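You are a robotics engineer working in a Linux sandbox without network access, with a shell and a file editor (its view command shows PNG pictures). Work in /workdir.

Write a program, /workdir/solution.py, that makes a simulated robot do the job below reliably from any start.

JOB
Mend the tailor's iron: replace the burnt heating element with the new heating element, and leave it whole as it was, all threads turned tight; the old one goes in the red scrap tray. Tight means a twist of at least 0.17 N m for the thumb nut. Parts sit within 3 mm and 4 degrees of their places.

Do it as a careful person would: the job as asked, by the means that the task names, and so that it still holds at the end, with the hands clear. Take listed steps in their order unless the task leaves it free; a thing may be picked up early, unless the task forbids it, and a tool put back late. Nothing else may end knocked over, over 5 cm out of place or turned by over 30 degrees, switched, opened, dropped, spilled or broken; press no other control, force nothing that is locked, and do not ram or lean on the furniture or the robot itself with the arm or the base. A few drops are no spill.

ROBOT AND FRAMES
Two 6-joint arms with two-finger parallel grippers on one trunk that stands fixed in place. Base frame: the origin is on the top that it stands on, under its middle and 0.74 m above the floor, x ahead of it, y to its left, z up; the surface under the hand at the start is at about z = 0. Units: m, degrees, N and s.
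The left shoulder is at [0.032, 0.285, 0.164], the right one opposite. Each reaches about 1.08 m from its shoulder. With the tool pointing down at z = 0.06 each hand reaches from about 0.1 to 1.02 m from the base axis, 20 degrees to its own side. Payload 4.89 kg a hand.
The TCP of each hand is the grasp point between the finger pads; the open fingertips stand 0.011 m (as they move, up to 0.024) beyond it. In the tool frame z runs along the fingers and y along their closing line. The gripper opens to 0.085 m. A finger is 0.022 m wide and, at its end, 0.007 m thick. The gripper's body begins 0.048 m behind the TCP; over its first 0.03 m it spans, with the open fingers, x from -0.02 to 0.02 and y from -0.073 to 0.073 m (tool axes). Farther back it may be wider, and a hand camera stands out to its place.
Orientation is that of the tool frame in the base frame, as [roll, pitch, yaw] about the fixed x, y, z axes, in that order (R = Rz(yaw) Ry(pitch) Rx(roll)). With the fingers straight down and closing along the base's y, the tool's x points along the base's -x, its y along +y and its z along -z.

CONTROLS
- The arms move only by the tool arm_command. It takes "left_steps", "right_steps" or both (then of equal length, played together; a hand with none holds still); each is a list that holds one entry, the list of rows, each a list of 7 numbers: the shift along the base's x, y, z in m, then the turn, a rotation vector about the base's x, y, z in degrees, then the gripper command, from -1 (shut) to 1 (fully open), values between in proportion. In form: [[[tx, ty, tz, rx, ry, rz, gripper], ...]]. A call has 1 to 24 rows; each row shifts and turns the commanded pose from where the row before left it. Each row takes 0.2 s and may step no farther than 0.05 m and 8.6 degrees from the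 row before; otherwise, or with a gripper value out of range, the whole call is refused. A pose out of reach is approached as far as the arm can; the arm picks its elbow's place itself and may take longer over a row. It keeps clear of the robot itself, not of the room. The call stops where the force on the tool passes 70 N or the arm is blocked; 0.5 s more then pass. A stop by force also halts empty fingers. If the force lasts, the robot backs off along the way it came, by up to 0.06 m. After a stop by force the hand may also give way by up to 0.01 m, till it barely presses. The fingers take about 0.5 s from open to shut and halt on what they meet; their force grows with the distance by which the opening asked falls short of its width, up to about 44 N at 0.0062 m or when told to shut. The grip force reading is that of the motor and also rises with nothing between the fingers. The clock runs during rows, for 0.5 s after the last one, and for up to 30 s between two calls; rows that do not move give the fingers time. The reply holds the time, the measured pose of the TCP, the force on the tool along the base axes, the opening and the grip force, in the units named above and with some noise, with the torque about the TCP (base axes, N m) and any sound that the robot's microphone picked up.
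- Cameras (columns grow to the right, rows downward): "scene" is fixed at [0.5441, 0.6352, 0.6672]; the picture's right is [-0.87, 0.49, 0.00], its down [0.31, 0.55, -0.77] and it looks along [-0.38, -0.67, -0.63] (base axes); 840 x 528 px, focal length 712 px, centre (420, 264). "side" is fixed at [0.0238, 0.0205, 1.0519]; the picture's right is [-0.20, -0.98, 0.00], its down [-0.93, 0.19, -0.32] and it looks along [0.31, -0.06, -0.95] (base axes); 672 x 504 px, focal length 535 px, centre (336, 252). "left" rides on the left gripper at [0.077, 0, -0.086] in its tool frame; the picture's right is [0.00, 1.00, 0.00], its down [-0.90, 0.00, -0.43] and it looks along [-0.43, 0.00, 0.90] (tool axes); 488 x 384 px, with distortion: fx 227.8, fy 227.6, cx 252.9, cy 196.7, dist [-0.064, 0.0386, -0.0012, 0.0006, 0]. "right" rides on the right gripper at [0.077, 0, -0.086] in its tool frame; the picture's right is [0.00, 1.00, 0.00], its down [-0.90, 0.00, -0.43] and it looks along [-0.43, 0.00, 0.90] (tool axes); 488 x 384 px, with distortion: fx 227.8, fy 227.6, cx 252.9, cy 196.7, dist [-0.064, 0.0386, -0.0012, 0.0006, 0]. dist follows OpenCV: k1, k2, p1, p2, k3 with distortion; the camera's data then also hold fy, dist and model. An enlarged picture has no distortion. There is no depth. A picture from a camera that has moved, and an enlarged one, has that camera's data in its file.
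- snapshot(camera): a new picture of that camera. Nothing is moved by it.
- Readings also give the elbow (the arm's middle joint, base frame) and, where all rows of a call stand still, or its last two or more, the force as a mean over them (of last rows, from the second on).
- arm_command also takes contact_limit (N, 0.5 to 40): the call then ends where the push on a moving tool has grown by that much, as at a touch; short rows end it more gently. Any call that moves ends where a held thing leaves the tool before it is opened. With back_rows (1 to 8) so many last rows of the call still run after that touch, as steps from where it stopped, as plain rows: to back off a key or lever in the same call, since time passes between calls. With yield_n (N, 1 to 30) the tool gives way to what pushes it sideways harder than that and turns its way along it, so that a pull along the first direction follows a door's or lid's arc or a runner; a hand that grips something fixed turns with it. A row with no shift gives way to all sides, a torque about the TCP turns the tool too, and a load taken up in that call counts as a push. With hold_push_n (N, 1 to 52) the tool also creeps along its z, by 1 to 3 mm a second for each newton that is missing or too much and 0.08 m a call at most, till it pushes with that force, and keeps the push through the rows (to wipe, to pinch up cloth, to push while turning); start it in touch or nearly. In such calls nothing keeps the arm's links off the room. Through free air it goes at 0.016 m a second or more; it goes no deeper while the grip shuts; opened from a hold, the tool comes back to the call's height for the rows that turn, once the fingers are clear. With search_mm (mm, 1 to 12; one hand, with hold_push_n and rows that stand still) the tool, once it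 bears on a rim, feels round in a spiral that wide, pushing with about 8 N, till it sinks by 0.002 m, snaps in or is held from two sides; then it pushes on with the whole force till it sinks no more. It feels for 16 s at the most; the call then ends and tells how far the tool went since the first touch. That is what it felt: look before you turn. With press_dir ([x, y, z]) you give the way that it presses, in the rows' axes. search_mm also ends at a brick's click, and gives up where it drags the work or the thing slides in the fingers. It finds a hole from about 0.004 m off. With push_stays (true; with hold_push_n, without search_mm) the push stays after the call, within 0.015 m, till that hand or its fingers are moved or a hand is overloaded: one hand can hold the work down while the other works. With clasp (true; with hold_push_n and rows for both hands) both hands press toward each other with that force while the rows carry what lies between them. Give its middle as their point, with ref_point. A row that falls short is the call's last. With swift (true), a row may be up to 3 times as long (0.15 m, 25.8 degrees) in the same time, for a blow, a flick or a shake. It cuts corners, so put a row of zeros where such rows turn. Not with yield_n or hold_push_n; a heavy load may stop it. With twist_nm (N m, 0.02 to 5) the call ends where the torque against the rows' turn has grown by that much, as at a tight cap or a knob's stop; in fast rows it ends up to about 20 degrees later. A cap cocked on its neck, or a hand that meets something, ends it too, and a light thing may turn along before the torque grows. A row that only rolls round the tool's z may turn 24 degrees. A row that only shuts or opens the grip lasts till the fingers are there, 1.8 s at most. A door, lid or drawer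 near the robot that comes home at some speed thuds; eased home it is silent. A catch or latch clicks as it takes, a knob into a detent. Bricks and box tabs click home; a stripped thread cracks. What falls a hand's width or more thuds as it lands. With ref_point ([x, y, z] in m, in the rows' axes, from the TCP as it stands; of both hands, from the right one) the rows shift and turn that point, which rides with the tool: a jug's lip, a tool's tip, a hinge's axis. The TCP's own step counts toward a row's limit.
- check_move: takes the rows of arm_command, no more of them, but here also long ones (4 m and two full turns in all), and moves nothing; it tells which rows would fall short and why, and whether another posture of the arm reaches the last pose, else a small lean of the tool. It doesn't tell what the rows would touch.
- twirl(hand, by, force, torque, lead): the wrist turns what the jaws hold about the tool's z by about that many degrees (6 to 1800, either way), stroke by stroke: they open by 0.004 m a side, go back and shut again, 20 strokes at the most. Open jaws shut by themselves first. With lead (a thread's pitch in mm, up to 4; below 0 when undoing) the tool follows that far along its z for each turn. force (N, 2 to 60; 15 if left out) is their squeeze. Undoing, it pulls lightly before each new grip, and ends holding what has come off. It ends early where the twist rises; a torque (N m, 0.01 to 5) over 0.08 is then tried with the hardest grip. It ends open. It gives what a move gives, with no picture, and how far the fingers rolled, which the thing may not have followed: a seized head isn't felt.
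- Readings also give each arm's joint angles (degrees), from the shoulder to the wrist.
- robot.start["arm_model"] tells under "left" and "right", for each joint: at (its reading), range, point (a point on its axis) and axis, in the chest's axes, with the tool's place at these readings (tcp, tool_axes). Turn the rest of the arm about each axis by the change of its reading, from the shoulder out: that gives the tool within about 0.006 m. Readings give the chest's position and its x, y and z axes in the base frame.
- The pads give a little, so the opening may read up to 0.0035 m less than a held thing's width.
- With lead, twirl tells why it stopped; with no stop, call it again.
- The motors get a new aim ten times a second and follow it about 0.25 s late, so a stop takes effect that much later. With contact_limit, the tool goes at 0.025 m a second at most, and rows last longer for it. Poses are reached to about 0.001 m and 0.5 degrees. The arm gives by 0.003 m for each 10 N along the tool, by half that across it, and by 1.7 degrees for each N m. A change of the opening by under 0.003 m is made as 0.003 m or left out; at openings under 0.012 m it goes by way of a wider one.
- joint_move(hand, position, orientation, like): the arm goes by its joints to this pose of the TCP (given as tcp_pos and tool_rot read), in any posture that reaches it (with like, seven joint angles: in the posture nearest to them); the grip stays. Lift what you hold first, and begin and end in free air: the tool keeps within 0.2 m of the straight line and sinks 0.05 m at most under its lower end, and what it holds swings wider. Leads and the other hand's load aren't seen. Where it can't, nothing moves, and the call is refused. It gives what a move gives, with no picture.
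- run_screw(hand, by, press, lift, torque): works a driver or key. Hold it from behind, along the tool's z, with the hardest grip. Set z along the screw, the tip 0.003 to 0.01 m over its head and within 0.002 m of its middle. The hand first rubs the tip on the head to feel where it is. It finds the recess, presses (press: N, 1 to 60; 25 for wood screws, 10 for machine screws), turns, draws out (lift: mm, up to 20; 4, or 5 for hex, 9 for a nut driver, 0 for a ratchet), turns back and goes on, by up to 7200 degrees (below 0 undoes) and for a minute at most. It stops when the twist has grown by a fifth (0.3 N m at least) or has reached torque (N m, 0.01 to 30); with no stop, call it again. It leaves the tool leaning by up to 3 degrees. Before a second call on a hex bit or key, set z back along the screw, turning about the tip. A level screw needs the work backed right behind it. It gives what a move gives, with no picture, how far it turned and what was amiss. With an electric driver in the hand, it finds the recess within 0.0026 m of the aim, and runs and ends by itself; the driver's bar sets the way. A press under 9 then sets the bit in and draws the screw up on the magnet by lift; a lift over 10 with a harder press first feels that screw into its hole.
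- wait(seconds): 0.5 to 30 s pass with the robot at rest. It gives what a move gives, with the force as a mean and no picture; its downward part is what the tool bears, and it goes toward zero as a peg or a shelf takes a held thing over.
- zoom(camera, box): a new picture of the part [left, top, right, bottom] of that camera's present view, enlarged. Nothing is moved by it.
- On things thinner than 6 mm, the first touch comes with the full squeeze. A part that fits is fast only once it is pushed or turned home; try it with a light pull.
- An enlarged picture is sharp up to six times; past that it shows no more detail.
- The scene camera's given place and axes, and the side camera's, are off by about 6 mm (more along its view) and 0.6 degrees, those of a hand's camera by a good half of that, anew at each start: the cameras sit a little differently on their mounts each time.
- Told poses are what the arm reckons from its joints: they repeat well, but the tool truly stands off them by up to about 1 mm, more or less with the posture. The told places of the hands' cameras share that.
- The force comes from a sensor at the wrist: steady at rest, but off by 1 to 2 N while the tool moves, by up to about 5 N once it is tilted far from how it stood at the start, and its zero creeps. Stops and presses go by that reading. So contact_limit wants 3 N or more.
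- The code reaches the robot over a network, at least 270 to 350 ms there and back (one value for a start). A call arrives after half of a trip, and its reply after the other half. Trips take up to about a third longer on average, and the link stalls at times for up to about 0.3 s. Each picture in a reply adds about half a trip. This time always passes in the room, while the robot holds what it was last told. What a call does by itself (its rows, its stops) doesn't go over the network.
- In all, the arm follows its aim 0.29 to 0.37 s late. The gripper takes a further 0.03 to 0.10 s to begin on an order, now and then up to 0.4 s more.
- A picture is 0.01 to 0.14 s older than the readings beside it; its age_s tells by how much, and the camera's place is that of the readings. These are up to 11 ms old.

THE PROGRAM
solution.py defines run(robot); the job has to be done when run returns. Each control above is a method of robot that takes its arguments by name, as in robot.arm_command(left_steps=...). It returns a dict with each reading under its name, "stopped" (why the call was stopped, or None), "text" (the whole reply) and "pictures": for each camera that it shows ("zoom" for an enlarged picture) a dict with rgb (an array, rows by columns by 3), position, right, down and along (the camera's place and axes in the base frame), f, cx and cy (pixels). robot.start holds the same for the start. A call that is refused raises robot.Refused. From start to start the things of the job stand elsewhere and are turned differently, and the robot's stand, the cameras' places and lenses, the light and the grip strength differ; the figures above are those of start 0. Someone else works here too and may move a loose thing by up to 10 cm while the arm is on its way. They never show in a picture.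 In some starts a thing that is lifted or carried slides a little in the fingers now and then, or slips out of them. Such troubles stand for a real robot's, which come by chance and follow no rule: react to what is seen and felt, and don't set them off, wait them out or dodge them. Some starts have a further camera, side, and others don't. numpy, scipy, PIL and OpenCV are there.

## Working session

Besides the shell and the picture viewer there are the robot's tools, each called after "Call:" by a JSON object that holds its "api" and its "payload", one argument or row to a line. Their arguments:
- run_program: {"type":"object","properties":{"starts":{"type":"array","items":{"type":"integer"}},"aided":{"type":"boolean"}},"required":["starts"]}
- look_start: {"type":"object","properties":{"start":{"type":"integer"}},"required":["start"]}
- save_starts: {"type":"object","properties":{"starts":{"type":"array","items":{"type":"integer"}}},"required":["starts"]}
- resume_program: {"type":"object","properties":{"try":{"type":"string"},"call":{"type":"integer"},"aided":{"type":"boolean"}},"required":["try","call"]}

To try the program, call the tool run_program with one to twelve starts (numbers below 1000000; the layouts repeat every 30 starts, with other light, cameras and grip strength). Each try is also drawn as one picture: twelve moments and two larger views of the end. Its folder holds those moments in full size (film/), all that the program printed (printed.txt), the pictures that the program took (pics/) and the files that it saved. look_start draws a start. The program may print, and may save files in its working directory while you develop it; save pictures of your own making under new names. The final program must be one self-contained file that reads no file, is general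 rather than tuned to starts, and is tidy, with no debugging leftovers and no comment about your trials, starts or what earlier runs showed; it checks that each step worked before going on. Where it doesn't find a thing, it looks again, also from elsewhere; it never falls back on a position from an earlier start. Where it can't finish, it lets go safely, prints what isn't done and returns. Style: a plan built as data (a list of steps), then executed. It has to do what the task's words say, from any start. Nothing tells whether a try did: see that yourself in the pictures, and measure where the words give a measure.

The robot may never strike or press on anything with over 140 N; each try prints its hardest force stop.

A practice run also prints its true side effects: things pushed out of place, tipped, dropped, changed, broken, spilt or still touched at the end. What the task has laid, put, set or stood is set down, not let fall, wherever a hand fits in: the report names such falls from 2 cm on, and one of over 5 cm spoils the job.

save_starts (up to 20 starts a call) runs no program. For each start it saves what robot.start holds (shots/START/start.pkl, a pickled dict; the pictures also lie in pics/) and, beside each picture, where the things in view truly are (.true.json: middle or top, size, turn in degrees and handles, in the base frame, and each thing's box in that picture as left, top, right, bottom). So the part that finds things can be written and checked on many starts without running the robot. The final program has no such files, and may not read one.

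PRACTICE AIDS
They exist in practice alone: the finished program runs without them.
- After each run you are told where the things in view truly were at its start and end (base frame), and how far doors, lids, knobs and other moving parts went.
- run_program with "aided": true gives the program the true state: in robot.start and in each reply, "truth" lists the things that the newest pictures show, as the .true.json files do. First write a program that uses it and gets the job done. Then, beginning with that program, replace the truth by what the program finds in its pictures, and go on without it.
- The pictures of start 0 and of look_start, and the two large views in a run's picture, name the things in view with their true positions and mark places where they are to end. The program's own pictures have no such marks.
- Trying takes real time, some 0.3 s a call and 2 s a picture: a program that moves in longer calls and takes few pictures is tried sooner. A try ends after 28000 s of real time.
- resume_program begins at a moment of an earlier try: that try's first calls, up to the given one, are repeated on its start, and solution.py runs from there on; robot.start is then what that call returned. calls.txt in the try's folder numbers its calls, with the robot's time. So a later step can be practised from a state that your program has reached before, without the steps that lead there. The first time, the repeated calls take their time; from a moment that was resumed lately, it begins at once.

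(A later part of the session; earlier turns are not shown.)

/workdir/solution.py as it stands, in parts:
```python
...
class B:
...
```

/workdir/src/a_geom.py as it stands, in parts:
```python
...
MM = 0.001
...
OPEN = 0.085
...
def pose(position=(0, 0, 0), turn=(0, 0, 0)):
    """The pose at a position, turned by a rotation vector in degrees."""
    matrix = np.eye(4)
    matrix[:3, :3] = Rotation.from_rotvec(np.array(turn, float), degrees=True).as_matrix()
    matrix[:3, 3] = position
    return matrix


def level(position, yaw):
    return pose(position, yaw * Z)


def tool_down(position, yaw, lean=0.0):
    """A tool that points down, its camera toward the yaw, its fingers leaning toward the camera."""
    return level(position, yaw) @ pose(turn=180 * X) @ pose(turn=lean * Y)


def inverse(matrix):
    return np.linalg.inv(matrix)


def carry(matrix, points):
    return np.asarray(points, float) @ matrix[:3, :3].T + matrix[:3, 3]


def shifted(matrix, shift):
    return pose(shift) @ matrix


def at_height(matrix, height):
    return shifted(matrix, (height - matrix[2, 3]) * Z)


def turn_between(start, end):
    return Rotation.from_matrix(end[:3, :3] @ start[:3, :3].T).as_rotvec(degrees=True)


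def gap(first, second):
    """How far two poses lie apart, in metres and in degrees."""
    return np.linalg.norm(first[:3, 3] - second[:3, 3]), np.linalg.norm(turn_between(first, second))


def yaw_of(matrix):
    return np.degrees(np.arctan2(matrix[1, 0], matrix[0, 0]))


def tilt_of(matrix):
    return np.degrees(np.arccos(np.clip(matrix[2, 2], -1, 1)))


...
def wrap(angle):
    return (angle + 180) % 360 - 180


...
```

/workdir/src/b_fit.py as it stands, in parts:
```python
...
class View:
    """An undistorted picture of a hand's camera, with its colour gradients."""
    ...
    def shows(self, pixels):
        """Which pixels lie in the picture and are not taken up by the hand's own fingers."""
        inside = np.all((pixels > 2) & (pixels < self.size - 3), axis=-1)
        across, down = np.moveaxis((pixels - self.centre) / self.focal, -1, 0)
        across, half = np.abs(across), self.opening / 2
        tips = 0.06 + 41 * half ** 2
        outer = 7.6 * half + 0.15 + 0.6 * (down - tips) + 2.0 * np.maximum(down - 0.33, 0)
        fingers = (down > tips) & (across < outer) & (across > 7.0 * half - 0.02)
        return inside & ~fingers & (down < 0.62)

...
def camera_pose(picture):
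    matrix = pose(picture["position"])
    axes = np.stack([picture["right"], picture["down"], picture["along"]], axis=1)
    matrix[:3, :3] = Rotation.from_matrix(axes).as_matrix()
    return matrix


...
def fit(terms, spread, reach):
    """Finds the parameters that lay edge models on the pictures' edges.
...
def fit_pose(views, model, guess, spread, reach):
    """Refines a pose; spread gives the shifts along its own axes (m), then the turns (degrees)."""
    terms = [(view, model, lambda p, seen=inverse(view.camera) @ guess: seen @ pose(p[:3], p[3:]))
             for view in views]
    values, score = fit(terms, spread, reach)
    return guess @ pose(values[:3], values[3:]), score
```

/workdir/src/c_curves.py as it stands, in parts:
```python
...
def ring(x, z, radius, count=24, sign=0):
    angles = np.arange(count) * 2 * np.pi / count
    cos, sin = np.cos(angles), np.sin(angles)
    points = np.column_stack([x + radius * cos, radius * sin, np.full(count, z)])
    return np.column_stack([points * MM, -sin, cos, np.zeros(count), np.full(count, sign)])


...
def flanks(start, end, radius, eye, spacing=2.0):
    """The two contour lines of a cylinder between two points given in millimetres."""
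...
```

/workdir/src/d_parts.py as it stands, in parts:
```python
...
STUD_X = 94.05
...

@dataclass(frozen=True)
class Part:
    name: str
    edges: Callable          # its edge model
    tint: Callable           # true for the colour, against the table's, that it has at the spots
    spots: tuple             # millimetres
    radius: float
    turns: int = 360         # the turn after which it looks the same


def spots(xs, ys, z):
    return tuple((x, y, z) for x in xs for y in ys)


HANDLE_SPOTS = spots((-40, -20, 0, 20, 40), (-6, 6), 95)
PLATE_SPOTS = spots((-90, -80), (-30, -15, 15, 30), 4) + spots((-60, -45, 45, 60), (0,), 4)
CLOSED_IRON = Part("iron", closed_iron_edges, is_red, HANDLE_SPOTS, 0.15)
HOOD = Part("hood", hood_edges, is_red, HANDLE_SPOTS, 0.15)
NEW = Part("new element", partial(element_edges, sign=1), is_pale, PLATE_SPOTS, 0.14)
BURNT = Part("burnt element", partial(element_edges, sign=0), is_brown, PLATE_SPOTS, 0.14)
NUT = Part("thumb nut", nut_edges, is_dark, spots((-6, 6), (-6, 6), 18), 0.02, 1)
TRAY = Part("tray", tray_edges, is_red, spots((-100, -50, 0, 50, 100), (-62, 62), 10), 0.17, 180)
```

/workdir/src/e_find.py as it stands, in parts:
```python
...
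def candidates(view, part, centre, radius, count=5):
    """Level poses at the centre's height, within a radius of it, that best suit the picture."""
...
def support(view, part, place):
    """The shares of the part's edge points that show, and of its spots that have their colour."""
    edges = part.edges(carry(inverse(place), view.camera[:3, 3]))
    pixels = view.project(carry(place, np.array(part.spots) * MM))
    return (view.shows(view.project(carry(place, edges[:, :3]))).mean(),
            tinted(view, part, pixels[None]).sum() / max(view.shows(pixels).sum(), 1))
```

View /tmp/m.png

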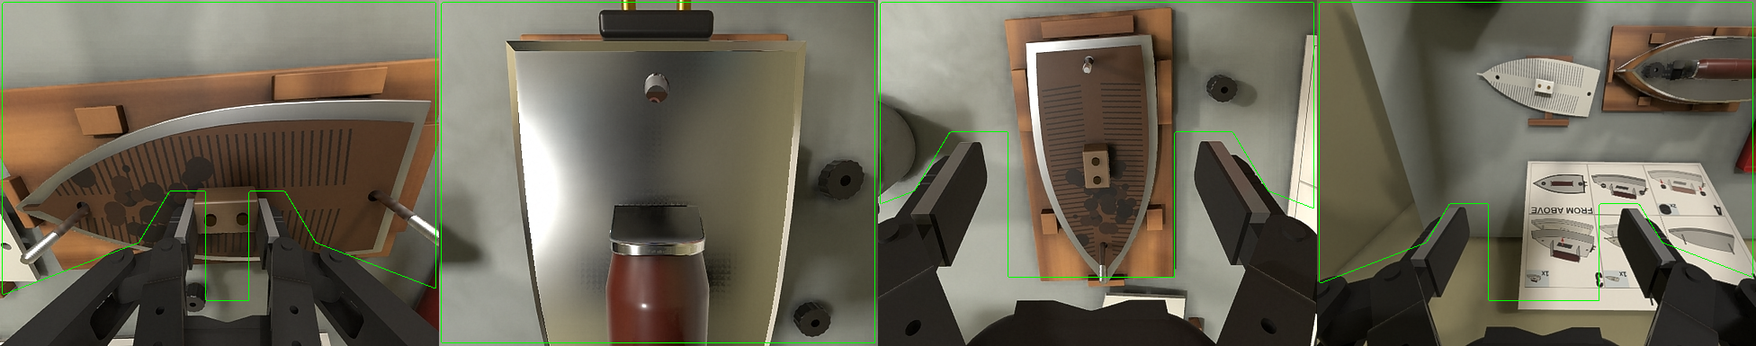

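```bash
cd /workdir; sed -i 's/(across > 7.0 \* half - 0.02)/(across > 7.3 * half - 0.005)/' src/b_fit.py
cat >> src/e_find.py <<'E'


def refine(views, part, guess, spread, reach=5 * MM):
    """The best fit of the part from the guess and from places beside it, and its score."""
    starts = [guess @ pose(0.6 * reach * way) for way in (0 * X, X, -X, Y, -Y)]
    return max((fit_pose(views, part.edges, start, spread, reach) for start in starts),
               key=lambda result: result[1])


def is_shown(view, part, place, score):
    seen, coloured = support(view, part, place)
    return score >= part.least_score and seen >= 0.3 and coloured >= 0.5


def locate(view, part, near, radius, heights):
    """The pose of the part within a radius of a point, lying at one of the heights, or None."""
    fits = [fit_pose([view], part.edges, guess, part.spread, 8 * MM) for height in heights
            for guess in candidates(view, part, np.array([*near[:2], height]), radius)]
    fits = [(place, score) for place, score in fits if is_shown(view, part, place, score)]
    if not fits:
        return None
    return refine([view], part, max(fits, key=lambda result: result[1])[0], part.spread)[0]
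E
python3 - <<'E'
s=open('/workdir/src/d_parts.py').read()
a=s.index("@dataclass")
s=s[:a]+'''@dataclass(frozen=True)
class Part:
    name: str
    edges: Callable          # its edge model
    tint: Callable           # true for the colour, against the table's, that it has at the spots
    spots: tuple             # millimetres
    radius: float
    spread: tuple            # how far a level guess may be off: three shifts, three turns
    least_score: float       # the share of its edges that a picture has to show
    turns: int = 360         # the turn after which it looks the same
    width: float = 0.0       # between the fingers
    grip_height: float = 0.0


def spots(xs, ys, z):
    return tuple((x, y, z) for x in xs for y in ys)


LEVEL = (5 * MM, 5 * MM, 2 * MM, 0.3, 0.3, 3)
LOOSE = (5 * MM, 5 * MM, 6 * MM, 6, 3, 3)
HANDLE_SPOTS = spots((-40, -20, 0, 20, 40), (-6, 6), 95)
PLATE_SPOTS = spots((-90, -80), (-30, -15, 15, 30), 4) + spots((-60, -45, 45, 60), (0,), 4)

CLOSED_IRON = Part("iron", closed_iron_edges, is_red, HANDLE_SPOTS, 0.15, LEVEL, 0.42)
HOOD = Part("hood", hood_edges, is_red, HANDLE_SPOTS, 0.15, LEVEL, 0.35,
            width=0.028, grip_height=0.091)
NEW = Part("new element", partial(element_edges, sign=1), is_pale, PLATE_SPOTS, 0.14, LOOSE, 0.6,
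           width=0.036, grip_height=0.029)
BURNT = Part("burnt element", partial(element_edges, sign=0), is_brown, PLATE_SPOTS, 0.14, LOOSE,
             0.55, width=0.036, grip_height=0.029)
NUT = Part("thumb nut", nut_edges, is_dark, spots((-6, 6), (-6, 6), 18), 0.02,
           (5 * MM, 5 * MM, 0, 0, 0, 0), 0.35, turns=1, width=0.024, grip_height=0.0265)
TRAY = Part("tray", tray_edges, is_red, spots((-100, -50, 0, 50, 100), (-62, 62), 10), 0.17, LEVEL,
            0.5, turns=180)
'''
open('/workdir/src/d_parts.py','w').write(s)
E
cat > src/f_hand.py <<'E'


# ------------------------------------------------------------------ the hands

class Trouble(Exception):
    """A step went wrong; it may be tried again."""


class Hand:
    """One arm with its gripper and its camera. aim is the commanded pose, tool the measured one."""

    SAFE_HEIGHT = 0.34

    def __init__(self, robot, side):
        self.robot, self.side = robot, side
        self.outward = 1 if side == "left" else -1
        self.base = np.array(robot.start["arm_model"][side]["point"][0]) * (X + Y)
        self.read(robot.start)
        self.aim, self.opening = self.tool, OPEN
        self.lens = robot.start["pictures"][side]
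        self.mount = inverse(self.tool) @ camera_pose(self.lens)
        self.lens_fix = np.eye(4)

    def read(self, reply):
        self.tool = pose(reply[f"{self.side}_tcp_pos"])
        self.tool[:3, :3] = Rotation.from_euler("xyz", reply[f"{self.side}_tool_rot"], True).as_matrix()
        self.force = np.array(reply[f"{self.side}_force"])
        self.torque = np.array(reply[f"{self.side}_wrist_torque"])
        self.width = reply[f"{self.side}_gripper_width"]

    def wrist_yaw(self, tool):
        """The tool's yaw, counted so that the wrist gets there without passing its stop."""
        offset = (tool[:3, 3] - self.base)[:2]
        slant = np.arcsin(min(0.133 / np.linalg.norm(offset), 1))
        middle = 180 + np.degrees(np.arctan2(offset[1], offset[0]) + self.outward * slant)
        return middle + wrap(yaw_of(tool) - middle)

    def line(self, start, end, stride=0.03, turn=7.5):
        """Poses on the straight way from start to end, at most a stride and a turn apart."""
        origin, swing = (0, 0, 0), self.wrist_yaw(end) - self.wrist_yaw(start)
        tilt = turn_between(start, level(origin, -swing) @ end)
        shift = end[:3, 3] - start[:3, 3]
        count = int(np.ceil(max(np.linalg.norm(shift) / stride,
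                                np.hypot(swing, np.linalg.norm(tilt)) / turn, 1)))
        return [level(start[:3, 3] + share * shift, share * swing) @ pose(turn=share * tilt)
                @ shifted(start, -start[:3, 3]) for share in np.arange(1, count + 1) / count]

    def route(self, stops, **pace):
        return [step for start, end in zip([self.aim, *stops], stops)
                for step in self.line(start, end, **pace)]

    def steps(self, poses, openings):
        rows = [[*(end[:3, 3] - start[:3, 3]), *turn_between(start, end), 2 * opening / OPEN - 1]
                for start, end, opening in zip([self.aim, *poses], poses, openings)]
        return {f"{self.side}_steps": [np.array(rows).tolist()]}

    def follow(self, poses, openings=None, **limits):
        """Goes through the poses, one a row. Returns why it was stopped, or None."""
        openings = openings or [self.opening] * len(poses)
        for first in range(0, len(poses), 24):
            rows = slice(first, first + 24)
            reply = self.robot.arm_command(**self.steps(poses[rows], openings[rows]), **limits)
            self.read(reply)
            way, self.opening = [self.aim, *poses[rows]], openings[rows][-1]
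            self.aim = way[-1]
            if "left the tool" in (reply["stopped"] or ""):
                self.aim = self.tool
                raise Trouble("the part slipped out of the fingers")
            if reply["stopped"]:
                self.aim = self.tool
                if "on the row's line" in reply["stopped"]:
                    self.aim = nearest_on(way, self.tool)
                return reply["stopped"]
            if any("out of reach" in key for key in reply):
                self.aim = self.tool
                raise Trouble(f"the {self.side} hand fell short of its place")
        return None

    def go(self, *stops, opening=None, **pace):
        """Moves through free air, by way of the stops."""
        self.opening = self.opening if opening is None else opening
        stopped = self.follow(self.route(stops, **pace))
        if stopped:
            raise Trouble(f"the {self.side} hand met something: {stopped}")
        self.aim = self.line(self.aim, self.tool, stride=1, turn=360)[0] \
            if gap(self.aim, self.tool)[0] > 3 * MM else blend(self.aim, self.tool, 0.4)

    def travel(self, target, opening=None):
        """Takes the empty hand to a pose, over the top of what stands on the table."""
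        height = max(self.aim[2, 3], target[2, 3])
        if np.linalg.norm((target - self.aim)[:2, 3]) > 0.12:
            height = max(height, self.SAFE_HEIGHT)
        self.go(at_height(self.aim, height), at_height(target, height), target, opening=opening)

    def feel(self, target, force, stride=5 * MM):
        """Moves toward a pose till it touches something. Returns whether it did."""
        return bool(self.follow(self.route([target], stride=stride), contact_limit=force))

    def set_opening(self, opening):
        self.follow([self.aim] * 2, [opening] * 2)

    def reaches(self, stops):
        way = self.route(stops, stride=0.12, turn=45)
        way = way[::-(len(way) // 24 + 1)][::-1]
        return "fall short" not in self.robot.check_move(
            **self.steps(way, [self.opening] * len(way)))["text"]

    def look(self, point=None, radius=0.0):
        """A picture of all that the camera sees, or of a ball around a point."""
        size = np.array(self.lens["rgb"].shape[1::-1])
        middle, half = size / 2, size / 2
        if point is not None:
            seen = carry(inverse(self.tool @ self.mount), point)
            half = half * np.clip(self.lens["f"] * radius / seen[2] / half[1], 1 / 6, 1)
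            middle = [self.lens["cx"], self.lens["cy"]] + self.lens["f"] * seen[:2] / seen[2]
            middle = np.clip(middle, half, size - half)
        box = [round(float(edge)) for edge in (*(middle - half), *(middle + half))]
        reply = self.robot.zoom(camera=self.side, box=box)
        return View(reply["pictures"]["zoom"], self.lens_fix, self.width)

    def withdraw(self):
        self.travel(tool_down(self.base + (0.35, 0, 0.42), 180), OPEN)
E
cat >> src/a_geom.py <<'E'


def blend(start, end, share):
    turned = pose(turn=share * turn_between(start, end)) @ shifted(start, -start[:3, 3])
    return shifted(turned, start[:3, 3] + share * (end - start)[:3, 3])


def nearest_on(way, place):
    """The pose on a way of poses that lies nearest to a pose."""
    poses = [blend(start, end, share) for start, end in zip(way, way[1:])
             for share in np.linspace(0, 1, 21)]
    return min(poses, key=lambda other: np.dot(gap(other, place), (1, 0.2 * MM)))
E
python3 - <<'E'
s=open('/workdir/src/f_hand.py').read()
s=s.replace('''        self.aim = self.line(self.aim, self.tool, stride=1, turn=360)[0] \\
            if gap(self.aim, self.tool)[0] > 3 * MM else blend(self.aim, self.tool, 0.4)
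''','''        self.aim = blend(self.aim, self.tool, 0.4 if gap(self.aim, self.tool)[0] < 3 * MM else 1)
''')
open('/workdir/src/f_hand.py','w').write(s)
E
cat > src/g_bench.py <<'E'


# ------------------------------------------------------------------ the bench and basic skills

SOLE_TOP, BOARD_TOP = 0.026, 0.012
DECK, STUD_TOP = 0.036, 0.048                  # above the soleplate's top
CARRY_HEIGHT = SOLE_TOP + STUD_TOP + 9 * MM    # of a carried part's underside
HEEL, TIP = -1, 1
HOVER = 0.152                                  # a TCP height that clears the handle


class Bench:
    """The two hands and what is known of where things are."""

    def __init__(self, robot):
        self.hands = {side: Hand(robot, side) for side in ("left", "right")}
        self.working = None
        self.iron = None
        self.places = {}
        self.strokes = {}

    def use(self, side):
        """The hand of that side, with the other one out of its way."""
        if self.working != side:
            self.hands["left" if side == "right" else "right"].withdraw()
            self.working = side
        return self.hands[side]

    def spot(self, along, across, height):
        """A level pose at a place given in the iron's frame, at a height over the table."""
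        return at_height(self.iron @ pose((along, across, 0)), height)

    def nut_seat(self, end):
        """The pose of a tight nut, its x pointing away from the handle."""
        return self.iron @ level((end * STUD_X * MM, 0, DECK), 90 - 90 * end)


def grip_of(part, yaw=0.0, lean=0.0):
    """The tool's pose in the frame of a part that it grips."""
    fingertips = 23 * MM
    raised = part.grip_height - fingertips + 11 * MM * np.sin(np.radians(abs(lean)))
    return tool_down(raised * Z, yaw, lean) @ pose(-fingertips * Z)


def backed(tool, distance):
    return tool @ pose(-distance * Z)


def overlook(hand, point):
    """Takes a wide picture of the table around a point."""
    closeness = np.clip((0.45 - np.linalg.norm((point - hand.base)[:2])) / 0.2, 0, 1)
    hand.travel(tool_down((point[0] + 0.12 * closeness, point[1], 0.37), 180, 15 * closeness), OPEN)
    return hand.look()


def search(hand, part, near, heights, radius=0.25):
    """Looks for a part from above a point, and from around it if need be."""
    for offset in ((0, 0), (0, 0.15), (0, -0.15), (0.1, 0), (-0.08, 0)):
        point = near + np.array([*offset, 0])
        place = locate(overlook(hand, point), part, point, radius, heights)
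        if place is not None:
            return place
    raise Trouble(f"the {part.name} is nowhere to be seen")


def inspect(hand, part, guess, spread=None):
    """The exact pose of a part from where the hand is, or None if it is not near the guess."""
    view = hand.look(carry(guess, 0.02 * Z), part.radius * 0.8 + 8 * MM)
    place, score = refine([view], part, guess, spread or part.spread)
    return place if is_shown(view, part, place, score) else None


def approach(hand, part, guess, grip, distance):
    """Hovers over a part with the fingers ready, and returns where the part is seen from there."""
    for _ in range(3):
        hand.travel(backed(guess @ grip, distance), part.width + 20 * MM)
        place = inspect(hand, part, guess)
        if place is None:
            raise Trouble(f"the {part.name} is not where it was")
        if gap(place, guess)[0] < 6 * MM:
            return place
        guess = place
    raise Trouble(f"the {part.name} does not lie still")


def take(hand, part, tool, clearance=20 * MM):
    """Comes down along the tool's axis from where the hand hovers, and grips the part."""
    hover = hand.aim
    hand.go(backed(tool, np.linalg.norm((hover - tool)[:3, 3])), opening=part.width + clearance)
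    if hand.feel(tool, 5):
        hand.go(hover)
        raise Trouble(f"the fingers met something beside the {part.name}")
    hand.set_opening(0)
    check_held(hand, part)


def check_held(hand, part):
    if abs(hand.width - part.width) > 4 * MM:
        raise Trouble(f"the {part.name} is not between the fingers")


def measure_grip(hand, part, grip, spread=(3 * MM, 3 * MM, 3 * MM, 3, 3, 3)):
    """The tool's pose in the frame of the part that it holds, as the camera sees it now."""
    check_held(hand, part)
    place = inspect(hand, part, hand.tool @ inverse(grip), spread)
    if place is None:
        raise Trouble(f"the {part.name} is not seen in the hand")
    return inverse(place) @ hand.tool


def let_go(hand, part, rise, clearance=14 * MM):
    hand.set_opening(part.width + clearance)
    hand.go(backed(hand.aim, rise))


def set_down(hand, part, tool):
    """Lowers the held part till it stands, at about that pose of the tool."""
    hand.go(shifted(tool, 9 * MM * Z), stride=0.02)
    check_held(hand, part)
    if not hand.feel(shifted(tool, -8 * MM * Z), 3, stride=1.5 * MM):
        raise Trouble(f"nothing is felt under the {part.name}")
E
cat > src/h_nuts.py <<'E'


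# ------------------------------------------------------------------ the thumb nuts

SWING = 90                  # degrees a stroke; the handle leaves no room for more
RISE = 1 * MM * SWING / 360
NUT_OPENING = 0.032
TIGHT = 0.26                # N m


def rolled(tool, angle, rise=0.0):
    """The tool turned anticlockwise, as seen from above, and raised."""
    return tool @ level(-rise * Z, -angle)


def roll_rows(tool, start, end, count, rise=0.0):
    return [rolled(tool, start + (end - start) * share, rise * share)
            for share in np.arange(1, count + 1) / count]


def regrip(hand, tool, start, end):
    """Opens, rolls from one angle to another, and grips the nut again."""
    poses = [hand.aim, *roll_rows(tool, start, end, 4), rolled(tool, end)]
    hand.follow(poses, [NUT_OPENING] * 5 + [0])
    check_held(hand, NUT)


def pull(hand, distance):
    """How much harder the held nut pulls back once the hand has risen by a distance."""
    hand.follow([shifted(hand.aim, distance * Z)] * 3)
    return -hand.force[2]


def unscrew(hand, tool):
    """Undoes the nut stroke by stroke. Returns the strokes, with the free nut in the fingers."""
    hand.follow([hand.aim] * 3)
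    at_rest = -hand.force[2]
    for stroke in range(45):
        regrip(hand, tool, SWING / 2 if stroke else 0, -SWING / 2)
        turn = roll_rows(tool, -SWING / 2, SWING / 2, 4, RISE)
        hand.follow(turn + [shifted(turn[-1], 1.5 * MM * Z)] * 3)
        tool = shifted(tool, RISE * Z)
        if -hand.force[2] - at_rest < 1.2 and pull(hand, 2 * MM) - at_rest < 2.5:
            return stroke + 1
    raise Trouble("the thumb nut does not come off")


def screw_on(hand, tool, expected):
    """Turns the nut, which rests on the start of its thread, till it is tight."""
    for stroke in range(45):
        regrip(hand, tool, -SWING / 2 if stroke else 0, SWING / 2)
        pressed = shifted(tool, -0.7 * MM * Z)
        count = 5 if stroke < expected - 4 else 20
        if hand.follow(roll_rows(pressed, SWING / 2, -SWING / 2, count, -RISE), twist_nm=TIGHT):
            hand.follow([hand.aim] * 3)
            return stroke + 1
        tool = shifted(tool, -RISE * Z)
    raise Trouble("the thumb nut does not get tight")


def calibrate(bench, side, end):
    """Finds how the hand's camera truly sits, by rolling it about a nut at two heights."""
    hand = bench.use(side)
    seat = bench.nut_seat(end)
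    views = []
    for height, yaws, radius in ((0.30, (-85, 0, 85), 0.11), (HOVER, (85, 0, -85), 0.06)):
        for yaw in yaws:
            hand.travel(at_height(seat @ grip_of(NUT, yaw), height), OPEN)
            views.append(hand.look(carry(seat, -0.4 * radius * X), radius))
    lens_fix, iron, score = np.eye(4), bench.iron, 0.0
    for reach in (9 * MM, 4 * MM):
        terms = [(view, CLOSED_IRON.edges, lambda p, view=view: inverse(
            view.told @ lens_fix @ pose(p[:3], p[3:6])) @ iron @ pose(p[6:9], p[9:])) for view in views]
        values, score = fit(terms, [4 * MM] * 3 + [0.4] * 3 + [5 * MM, 5 * MM, 0, 0.1, 0.1, 2], reach)
        lens_fix, iron = lens_fix @ pose(values[:3], values[3:6]), iron @ pose(values[6:9], values[9:])
    if score < CLOSED_IRON.least_score:
        raise Trouble(f"the {side} camera's pictures of the iron do not agree")
    hand.lens_fix, bench.iron = lens_fix, level(iron[:3, 3], yaw_of(iron))


def nut_spot(bench, end):
    along, across, height = (-0.16, 0.0, 0.0) if end == HEEL else (0.132, 0.055, BOARD_TOP)
    return bench.spot(along, across, height) @ level((0, 0, 0), 90 - 90 * end)


def remove_nut(bench, side, end):
    hand, grip = bench.use(side), grip_of(NUT)
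    seat = bench.nut_seat(end)
    tool = approach(hand, NUT, seat, grip, HOVER - (seat @ grip)[2, 3]) @ grip
    hand.go(at_height(tool, HOVER), opening=NUT_OPENING)
    if hand.feel(tool, 5):
        raise Trouble("the fingers met something beside the thumb nut")
    bench.strokes[end] = unscrew(hand, tool)
    lifted = at_height(hand.aim, CARRY_HEIGHT + NUT.grip_height)
    spot = nut_spot(bench, end)
    hand.go(lifted, stride=4 * MM)
    hand.go(at_height(spot @ grip, lifted[2, 3]), stride=0.015)
    set_down(hand, NUT, spot @ grip)
    let_go(hand, NUT, 0.06, 10 * MM)
    bench.places[end] = inspect(hand, NUT, spot)
    if bench.places[end] is None:
        raise Trouble("the thumb nut is not where it was put")
    hand.go(at_height(hand.aim, HOVER))


def stud_edges(eye):
    return np.vstack([ring(0, 12, 2, 20), flanks((0, 0, 2), (0, 0, 10), 3, eye, 0.7)])


def find_stud(hand, seat):
    """The seat of a nut, set right by a close look at its stud."""
    view = hand.look(carry(seat, 0.01 * Z), 0.012)
    fits = [fit_pose([view], stud_edges, seat @ pose((x * MM, y * MM, 0)), NUT.spread, 1.2 * MM)
            for x in range(-3, 4) for y in range(-3, 4)]
    place, score = max(fits, key=lambda result: result[1])
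    if score < 0.4:
        raise Trouble("the stud is not seen")
    return place


def fit_nut(bench, side, end):
    hand, grip = bench.use(side), grip_of(NUT)
    hand.travel(at_height(bench.nut_seat(end) @ grip, HOVER), NUT.width + 20 * MM)
    seat = find_stud(hand, bench.nut_seat(end))
    place = approach(hand, NUT, bench.places[end], grip, 0.07)
    take(hand, NUT, place @ grip, 10 * MM)
    above = at_height(seat, CARRY_HEIGHT)
    hand.go(at_height(hand.aim, (above @ grip)[2, 3]), above @ grip, stride=0.015)
    held = measure_grip(hand, NUT, grip, (2 * MM, 0, 0, 0, 0, 0))
    hand.go(above @ held)
    hand.feel(seat @ held, 3, stride=1 * MM)
    depth = STUD_TOP - DECK - (inverse(seat) @ hand.tool @ inverse(held))[2, 3]
    if depth < 3 * MM:
        raise Trouble("the thumb nut missed its stud")
    strokes = screw_on(hand, at_height(seat @ grip, hand.tool[2, 3]), bench.strokes[end])
    if strokes < bench.strokes[end] - 4:
        raise Trouble("the thumb nut jammed")
    hand.set_opening(NUT_OPENING)
    hand.go(at_height(hand.aim, HOVER))
E
cat > src/i_steps.py <<'E'


# ------------------------------------------------------------------ hood and elements

HOOD_GRIP = grip_of(HOOD, 180)
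TRAY_FLOOR = 0.004


def find_iron(bench):
    for hand in bench.hands.values():
        hand.withdraw()
    iron = search(bench.use("left"), CLOSED_IRON, np.array([0.28, 0.0, 0.0]), [SOLE_TOP], 0.3)
    bench.iron = at_height(level(iron[:3, 3], yaw_of(iron)), SOLE_TOP)


def measure_studs(bench, hand, grip):
    """Sets the iron's pose right, as seen from where the hand will bring a part to it."""
    hand.travel(at_height(bench.iron @ grip, 0.19), OPEN)
    views = [hand.look(bench.iron[:3, 3], 0.12)]
    spread = (3 * MM, 3 * MM, 0, 0, 0, 1.5)
    iron, score = fit_pose(views, sole_edges, bench.iron, spread, 5 * MM)
    if score < 0.5:
        raise Trouble("the soleplate is not seen")
    bench.iron = iron


def lift_off(hand, part):
    """Draws the held part straight up off the studs."""
    if hand.feel(shifted(hand.aim, (CARRY_HEIGHT - SOLE_TOP) * Z), 18, stride=4 * MM):
        raise Trouble(f"the {part.name} sticks on the studs")
    check_held(hand, part)


def lower_on(bench, hand, part, grip):
    """Lowers the held part, which hovers over the iron, onto the studs till it lies home."""
    grip = measure_grip(hand, part, grip)
    hand.go(at_height(bench.iron, CARRY_HEIGHT - 3 * MM) @ grip)
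    hand.feel(shifted(bench.iron, -7 * MM * Z) @ grip, 8, stride=2 * MM)
    if (hand.tool @ inverse(grip))[2, 3] > SOLE_TOP + 3 * MM:
        raise Trouble(f"the {part.name} does not go over the studs")
    let_go(hand, part, 0.08)
    place = inspect(hand, part, bench.iron)
    if place is None or np.any(np.array(gap(place, bench.iron)) > (3 * MM, 3)):
        raise Trouble(f"the {part.name} does not lie on its seat")


def hood_way(bench):
    """The places by which the hood goes from the iron to where it is parked."""
    return [bench.spot(-0.35, 0.04, CARRY_HEIGHT), bench.spot(-0.38, 0.30, CARRY_HEIGHT)]


def remove_hood(bench):
    hand = bench.use("left")
    take(hand, HOOD, approach(hand, HOOD, bench.iron, HOOD_GRIP, 0.09) @ HOOD_GRIP)
    lift_off(hand, HOOD)
    way = hood_way(bench)
    hand.go(*(place @ HOOD_GRIP for place in way), stride=0.02)
    spot = at_height(way[-1], 0)
    set_down(hand, HOOD, spot @ HOOD_GRIP)
    let_go(hand, HOOD, 0.09)
    bench.places[HOOD.name] = inspect(hand, HOOD, spot)
    if bench.places[HOOD.name] is None:
        raise Trouble("the hood is not where it was put")


def scrap_element(bench):
    hand, grip = bench.use("left"), grip_of(BURNT, -90)
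    tray = search(hand, TRAY, bench.spot(-0.26, 0.05, 0)[:3, 3], [0.0])
    take(hand, BURNT, approach(hand, BURNT, bench.iron, grip, 0.1) @ grip)
    lift_off(hand, BURNT)
    spot = level((*tray[:2, 3], TRAY_FLOOR), 180 + wrap(2 * yaw_of(tray)) / 2)
    above = at_height(spot, CARRY_HEIGHT)
    hand.go(blend(at_height(bench.iron, CARRY_HEIGHT), above, 0.6) @ grip, above @ grip, stride=0.02)
    set_down(hand, BURNT, spot @ measure_grip(hand, BURNT, grip))
    let_go(hand, BURNT, 0.1)
    if inspect(hand, BURNT, spot) is None:
        raise Trouble("the burnt element is not seen in the tray")


def element_way(bench, place):
    """The poses by which the new element goes from where it lies to above the studs."""
    lifted = level((*place[:2, 3], CARRY_HEIGHT), yaw_of(place))
    before = bench.spot(0.14, 0.0, CARRY_HEIGHT)
    return [lifted, level(before[:3, 3], yaw_of(place)), before, at_height(bench.iron, CARRY_HEIGHT)]


def choose_grip(bench, place):
    """A hand and a grip by which the new element can be both picked up and put in."""
    options = [("right", 0, (90, -90)), ("right", 0, (0, 180)), ("right", 15, (90, -90, 0, 180)),
               ("left", 0, (90, -90, 0, 180))]
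    for side, lean, yaws in options:
        hand = bench.use(side)
        for yaw in yaws:
            grip = grip_of(NEW, yaw, lean)
            tool = place @ grip
            way = [at_height(tool, hand.aim[2, 3]), backed(tool, 0.1), tool,
                   *(stop @ grip for stop in element_way(bench, place)), bench.iron @ grip]
            if tool[0, 0] < 0.3 and hand.reaches(way):
                return hand, grip
    raise Trouble("no hand reaches the new element")


def fit_element(bench):
    place = search(bench.use("right"), NEW, bench.spot(0.3, 0.02, 0)[:3, 3], [8 * MM])
    hand, grip = choose_grip(bench, place)
    measure_studs(bench, hand, grip)
    place = approach(hand, NEW, place, grip, 0.1)
    take(hand, NEW, place @ grip)
    hand.go(*(stop @ grip for stop in element_way(bench, place)), stride=0.015)
    lower_on(bench, hand, NEW, grip)


def fit_hood(bench):
    hand = bench.use("left")
    measure_studs(bench, hand, HOOD_GRIP)
    place = approach(hand, HOOD, bench.places[HOOD.name], HOOD_GRIP, 0.09)
    take(hand, HOOD, place @ HOOD_GRIP)
    way = [at_height(place, CARRY_HEIGHT), hood_way(bench)[0], at_height(bench.iron, CARRY_HEIGHT)]
    hand.go(*(stop @ HOOD_GRIP for stop in way), stride=0.02)
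    lower_on(bench, hand, HOOD, HOOD_GRIP)


def clear_hands(bench):
    for hand in bench.hands.values():
        hand.withdraw()


PLAN = [
    ("find the iron", find_iron, ()),
    ("calibrate the right camera", calibrate, ("right", TIP)),
    ("calibrate the left camera", calibrate, ("left", HEEL)),
    ("take off the heel nut", remove_nut, ("left", HEEL)),
    ("take off the tip nut", remove_nut, ("right", TIP)),
    ("take off the hood", remove_hood, ()),
    ("put the burnt element in the tray", scrap_element, ()),
    ("put in the new element", fit_element, ()),
    ("put on the hood", fit_hood, ()),
    ("screw on the heel nut", fit_nut, ("left", HEEL)),
    ("screw on the tip nut", fit_nut, ("right", TIP)),
    ("take the hands clear", clear_hands, ()),
]


def run(robot):
    bench = Bench(robot)
    for index, (name, action, arguments) in enumerate(PLAN):
        try:
            action(bench, *arguments)
        except Trouble as trouble:
            print(f"{name}: {trouble}")
            print("Not done:", "; ".join(step[0] for step in PLAN[index:]))
            return
E
cat > my/debug.py <<'E'


# ================================================================== DEV ONLY
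import pickle as _pk, json as _js, traceback as _tb
def _sh(T): return 'None' if T is None else f'{np.round(T[:3,3]*1e3,1).tolist()} y{yaw_of(T):.1f} t{min(tilt_of(T),180-tilt_of(T)):.1f}'
class _Robot:
    def __init__(s,r): s._r=r; s.start=r.start; s.Refused=r.Refused; s.n=0; s.log=open('log.txt','w'); s.t=0
    def say(s,*a): print(*a,file=s.log,flush=True)
    def __getattr__(s,name):
        f=getattr(s._r,name)
        def call(**k):
            s.n+=1; st=f(**k); s.t=st.get('time',s.t)
            if name=='arm_command':
                h='left' if 'left_steps' in k else 'right'; R=np.array(k[h+'_steps'][0])
                ex=[l[:150] for l in st['text'].split('\n') if l and not l.startswith(('left_','right_','chest','time','stopped','stops so','hardest'))]
                s.say(s.n,st['time'],h[0],len(R),'d',np.round(R[:,:3].sum(0)*1e3,1).tolist(),round(R[:,5].sum()),{a:b for a,b in k.items() if 'steps' not in a} or '','->',np.round(np.array(st[h+'_tcp_pos'])*1e3,1).tolist(),st[h+'_tool_rot'],'F',st[h+'_force'],'T',st[h+'_wrist_torque'],'w',st[h+'_gripper_width'],'j6',st[h+'_joint angles'][-1],(st['stopped'] or '')[:60],ex or '')
            elif name=='check_move': s.say(s.n,name,st['text'][:260].replace('\n',' '))
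            else: s.say(s.n,name,k,' '.join(f"[{t['name']} {t['centre']} {t['yaw']} {t['tilt']}]" for t in st.get('truth',[]) if 'centre' in t and t['name'] not in('leaflet','valve weight')))
            return st
        return call
_R=None
def _wrap(name,fmt):
    f=globals()[name]
    def g(*a,**k):
        r=f(*a,**k); _R.say('   #',name,fmt(r,*a,**k)); return r
    globals()[name]=g
_wrap('refine',lambda r,v,p,g,*a,**k:f'{p.name} {_sh(r[0])} s{r[1]:.2f} sup {np.round(support(v[0],p,r[0]),2)} guess {_sh(g)}')
_wrap('locate',lambda r,v,p,*a,**k:f'{p.name} {_sh(r)}')
_wrap('measure_grip',lambda r,h,p,g,*a,**k:f'{p.name} moved {_sh(g@inverse(r))}')
_wrap('measure_studs',lambda r,b,*a,**k:_sh(b.iron))
_wrap('find_stud',lambda r,h,g,**k:_sh(r)+' guess '+_sh(g))
_run0=run
_RESUME=None
def _dump(b):
    return dict(b={k:v for k,v in vars(b).items() if k!='hands'},h={n:{k:v for k,v in vars(h).items() if k not in('robot','lens')} for n,h in b.hands.items()})
def run(robot):
    global _R,PLAN,Bench
    _R=_Robot(robot); plan=[]
    for i,(name,action,args) in enumerate(PLAN):
        def act(b,*a,i=i,name=name,action=action):
            _R.say('=====',i,name,'call',_R.n); print('step',i,name,'call',_R.n,'t',_R.t)
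            if not hasattr(_R,f'd{i}_') or 1: open(f'state{i}_{_R.n}.pkl','wb').write(_pk.dumps(_dump(b)))
            try: action(b,*a)
            except Trouble as e: _R.say('!!!!!',e); raise
            if action is calibrate:
                F=b.hands[a[0]].lens_fix; _R.say('   # fix',np.round(F[:3,3]*1e3,2),np.round(turn_between(np.eye(4),F),2),_sh(b.iron))
        _R.__dict__[f'd{i}_']=1
        plan.append((name,act,args))
    if _RESUME:
        first,blob,n0=_RESUME; st=_pk.loads(blob); plan=plan[first:]; _R.n=n0
        def Bench(robot,B=Bench):
            b=B.__new__(B); vars(b).update(st['b']); b.hands={}
            for n,d in st['h'].items():
                h=Hand.__new__(Hand); vars(h).update(d); h.robot=robot; h.lens=dict(rgb=np.zeros((384,488,3)),f=227.8,cx=252.9,cy=196.7); b.hands[n]=h
            return b
    PLAN=plan[:_STOP]
    _run0(_R)
_STOP=None
E
cat > my/build.sh <<'E'
#!/bin/bash
# build.sh final | dev [extra.py]
cd /workdir
if [ "$1" = final ]; then cat src/*.py > solution.py; else cat src/*.py my/debug.py $2 > solution.py; fi
python3 -c "import ast;ast.parse(open('/workdir/solution.py').read())" && wc -l solution.py
E
chmod +x my/build.sh; my/build.sh dev; python3 -c "exec(open('solution.py').read())"
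```

```text
1090 solution.py
```

```bash
cd /workdir; python3 - <<'E'
s=open('src/h_nuts.py').read()
a=s.index("def rolled("); b=s.index("def calibrate(")
s=s[:a]+'''def rolled(tool, angle):
    """The tool turned about its axis, anticlockwise as seen from above."""
    return tool @ pose(turn=-angle * Z)


def roll(tool, angle, rows):
    return [rolled(tool, angle * row / rows) for row in range(1, rows + 1)]


def regrip(hand, tool, press=0.0):
    """Opens, rolls back to the given pose, grips the nut again and presses it down a little."""
    back = roll(hand.aim, wrap(yaw_of(tool) - yaw_of(hand.aim)), 5)
    poses = [hand.aim, *back, tool, tool, shifted(tool, -press * Z)]
    hand.follow(poses, [NUT_OPENING] * 7 + [0, 0])
    check_held(hand, NUT)


def pull(hand, distance, before=()):
    """The downward force on the hand, after the given poses and a rise by a distance."""
    start = before[-1] if before else hand.aim
    hand.follow([*before] + [shifted(start, distance * Z)] * 3)
    return -hand.force[2]


def unscrew(hand, tool):
    """Undoes the nut stroke by stroke. Returns the strokes, with the free nut in the fingers."""
    at_rest = pull(hand, 0)
    for stroke in range(45):
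        regrip(hand, rolled(shifted(tool, stroke * RISE * Z), -SWING / 2))
        held_back = pull(hand, 1.5 * MM + RISE, roll(hand.aim, SWING, 4)) - at_rest
        if held_back < 1.2 and pull(hand, 2 * MM) - at_rest < 2.5:
            return stroke + 1
    raise Trouble("the thumb nut does not come off")


def screw_on(hand, tool, expected):
    """Turns the nut, which rests on the start of its thread, till it is tight."""
    for stroke in range(45):
        regrip(hand, rolled(shifted(tool, -stroke * RISE * Z), SWING / 2), 0.7 * MM)
        if hand.follow(roll(hand.aim, -SWING, 5 if stroke < expected - 4 else 20), twist_nm=TIGHT):
            hand.follow([hand.aim] * 3)
            return stroke + 1
    raise Trouble("the thumb nut does not get tight")


'''+s[b:]
open('src/h_nuts.py','w').write(s)
s=open('src/f_hand.py').read()
s=s.replace("[np.array(rows).tolist()]","[np.round(rows, 6).tolist()]")
open('src/f_hand.py','w').write(s)
E
my/build.sh dev
```

```text
1085 solution.py
```

Call:
{"api": "run_program", "payload": {
  "starts": [0,2,7,16],
  "aided": true
}}

```text
start 0: the program ran to its end; ended at 555 s after 201 calls; force stops 0; side effects: tailor element is still touched; picture: runs/012_start0/film.png
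truly, at the start (base frame, m): new heating element middle [0.265, -0.315, 0.024], turned -99.0 degrees; iron hood middle [0.24, -0.026, 0.076], turned -90.0 degrees; thumb nut middle [0.24, 0.076, 0.071], turned -90.0 degrees; thumb nut middle [0.24, -0.112, 0.071], turned -90.0 degrees; red scrap tray inside top [0.305, 0.245, 0.004], turned -90.0 degrees; leaflet middle [0.531, -0.128, 0.133], turned -90.0 degrees; scrap tray middle [0.305, 0.245, 0.014], turned -90.0 degrees
truly, at the end (base frame, m): new heating element middle [0.239, -0.032, 0.086], turned -91.0 degrees; iron hood middle [0.542, 0.354, 0.05], turned -90.0 degrees; thumb nut middle [0.241, 0.142, 0.009], turned -128.0 degrees; thumb nut middle [0.295, -0.15, 0.021], turned -121.0 degrees; burnt heating element middle [0.289, 0.246, 0.016], turned 180.0 degrees; red scrap tray inside top [0.305, 0.245, 0.004], turned -90.0 degrees; iron soleplate middle [0.239, -0.035, 0.043], turned -90.0 degrees; scrap tray middle [0.305, 0.245, 0.014], turned -90.0 degrees; element rest middle [0.28, -0.29, 0.007], turned -90.0 degrees; leaflet middle [0.531, -0.128, 0.133], turned -90.0 degrees; valve weight middle [0.295, 0.57, 0.027], turned -90.0 degrees
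step 0 find the iron call 0 t 0
step 1 calibrate the right camera call 5 t 13.0
step 2 calibrate the left camera call 18 t 46.4
step 3 take off the heel nut call 32 t 81.5
step 4 take off the tip nut call 94 t 255.0
step 5 take off the hood call 157 t 437.6
step 6 put the burnt element in the tray call 172 t 478.7
step 7 put in the new element call 187 t 516.3
put in the new element: the new element is not seen in the hand
Not done: put in the new element; put on the hood; screw on the heel nut; screw on the tip nut; take the hands clear

start 2: the program ran to its end; ended at 524 s after 201 calls; force stops 0; side effects: none; picture: runs/012_start2/film.png
truly, at the start (base frame, m): new heating element middle [0.204, -0.3, 0.022], turned -178.0 degrees; iron hood middle [0.29, -0.076, 0.076], turned -90.0 degrees; thumb nut middle [0.29, 0.026, 0.071], turned -90.0 degrees; thumb nut middle [0.29, -0.162, 0.071], turned -90.0 degrees; red scrap tray inside top [0.355, 0.195, 0.004], turned -90.0 degrees; leaflet middle [0.589, -0.227, 0.133], turned -89.0 degrees; scrap tray middle [0.355, 0.195, 0.014], turned -90.0 degrees; element rest middle [0.33, -0.34, 0.007], turned -90.0 degrees
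truly, at the end (base frame, m): new heating element middle [0.204, -0.3, 0.022], turned -178.0 degrees; iron hood middle [0.593, 0.304, 0.05], turned -90.0 degrees; thumb nut middle [0.291, 0.092, 0.009], turned -38.0 degrees; thumb nut middle [0.346, -0.201, 0.021], turned -113.0 degrees; burnt heating element middle [0.327, 0.197, 0.028], turned 180.0 degrees; red scrap tray inside top [0.354, 0.195, 0.004], turned -90.0 degrees; valve weight middle [0.345, 0.52, 0.027], turned -90.0 degrees; leaflet middle [0.589, -0.227, 0.133], turned -89.0 degrees; element rest middle [0.33, -0.34, 0.007], turned -90.0 degrees; fittings board middle [0.305, 0.555, 0.009], turned -90.0 degrees
step 0 find the iron call 0 t 0
step 1 calibrate the right camera call 5 t 12.1
step 2 calibrate the left camera call 18 t 43.5
step 3 take off the heel nut call 32 t 77.0
step 4 take off the tip nut call 96 t 256.9
step 5 take off the hood call 158 t 433.0
step 6 put the burnt element in the tray call 173 t 473.4
step 7 put in the new element call 188 t 509.4
put in the new element: no hand reaches the new element
Not done: put in the new element; put on the hood; screw on the heel nut; screw on the tip nut; take the hands clear

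start 7: the program ran to its end; ended at 567 s after 204 calls; force stops 0; side effects: tailor element is still touched; picture: runs/012_start7/film.png
truly, at the start (base frame, m): new heating element middle [0.276, -0.298, 0.025], turned 144.0 degrees; iron hood middle [0.29, 0.024, 0.076], turned -90.0 degrees; thumb nut middle [0.29, 0.126, 0.071], turned -90.0 degrees; thumb nut middle [0.29, -0.062, 0.071], turned -90.0 degrees; red scrap tray inside top [0.355, 0.295, 0.004], turned -90.0 degrees; scrap tray middle [0.355, 0.295, 0.014], turned -90.0 degrees; leaflet middle [0.605, -0.015, 0.133], turned -92.0 degrees; element rest middle [0.33, -0.24, 0.007], turned -90.0 degrees; iron soleplate middle [0.29, 0.015, 0.043], turned -90.0 degrees
truly, at the end (base frame, m): new heating element middle [0.289, 0.016, 0.095], turned -91.0 degrees; iron hood middle [0.592, 0.402, 0.05], turned -90.0 degrees; thumb nut middle [0.291, 0.191, 0.009], turned -122.0 degrees; thumb nut middle [0.343, -0.102, 0.021], turned -113.0 degrees; burnt heating element middle [0.341, 0.296, 0.016], turned 179.0 degrees; red scrap tray inside top [0.355, 0.295, 0.004], turned -90.0 degrees; iron soleplate middle [0.29, 0.015, 0.043], turned -90.0 degrees; scrap tray middle [0.355, 0.295, 0.014], turned -90.0 degrees; element rest middle [0.33, -0.24, 0.007], turned -90.0 degrees; leaflet middle [0.605, -0.015, 0.133], turned -92.0 degrees; valve weight middle [0.345, 0.62, 0.027], turned -90.0 degrees
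step 0 find the iron call 0 t 0
step 1 calibrate the right camera call 5 t 12.4
step 2 calibrate the left camera call 18 t 45.5
step 3 take off the heel nut call 32 t 80.1
step 4 take off the tip nut call 94 t 255.3
step 5 take off the hood call 159 t 442.1
step 6 put the burnt element in the tray call 173 t 481.7
step 7 put in the new element call 188 t 518.9
put in the new element: the new element is not seen in the hand
Not done: put in the new element; put on the hood; screw on the heel nut; screw on the tip nut; take the hands clear

start 16: the program ran to its end; ended at 523 s after 182 calls; force stops 0; side effects: tailor burnt is still touched; picture: runs/012_start16/film.png
truly, at the start (base frame, m): new heating element middle [0.373, -0.307, 0.022], turned -175.0 degrees; iron hood middle [0.29, 0.024, 0.076], turned -90.0 degrees; thumb nut middle [0.29, 0.126, 0.071], turned -90.0 degrees; thumb nut middle [0.29, -0.062, 0.071], turned -90.0 degrees; red scrap tray inside top [0.355, 0.295, 0.004], turned -90.0 degrees; leaflet middle [0.614, -0.01, 0.133], turned -90.0 degrees; scrap tray middle [0.355, 0.295, 0.014], turned -90.0 degrees; element rest middle [0.33, -0.239, 0.007], turned -90.0 degrees
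truly, at the end (base frame, m): new heating element middle [0.373, -0.307, 0.022], turned -175.0 degrees; iron hood middle [0.591, 0.405, 0.05], turned -90.0 degrees; thumb nut middle [0.29, 0.192, 0.009], turned -124.0 degrees; thumb nut middle [0.345, -0.1, 0.021], turned -133.0 degrees; burnt heating element middle [0.293, 0.049, 0.095], turned 90.0 degrees; red scrap tray inside top [0.355, 0.295, 0.004], turned -90.0 degrees; iron soleplate middle [0.29, 0.015, 0.043], turned -90.0 degrees; scrap tray middle [0.355, 0.295, 0.014], turned -90.0 degrees; element rest middle [0.33, -0.239, 0.007], turned -90.0 degrees; leaflet middle [0.614, -0.01, 0.133], turned -90.0 degrees
step 0 find the iron call 0 t 0
step 1 calibrate the right camera call 5 t 12.9
step 2 calibrate the left camera call 18 t 46.4
step 3 take off the heel nut call 32 t 82.0
step 4 take off the tip nut call 94 t 265.3
step 5 take off the hood call 157 t 448.8
step 6 put the burnt element in the tray call 171 t 489.2
put the burnt element in the tray: the burnt element is not seen in the hand
Not done: put the burnt element in the tray; put in the new element; put on the hood; screw on the heel nut; screw on the tip nut; take the hands clear
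```

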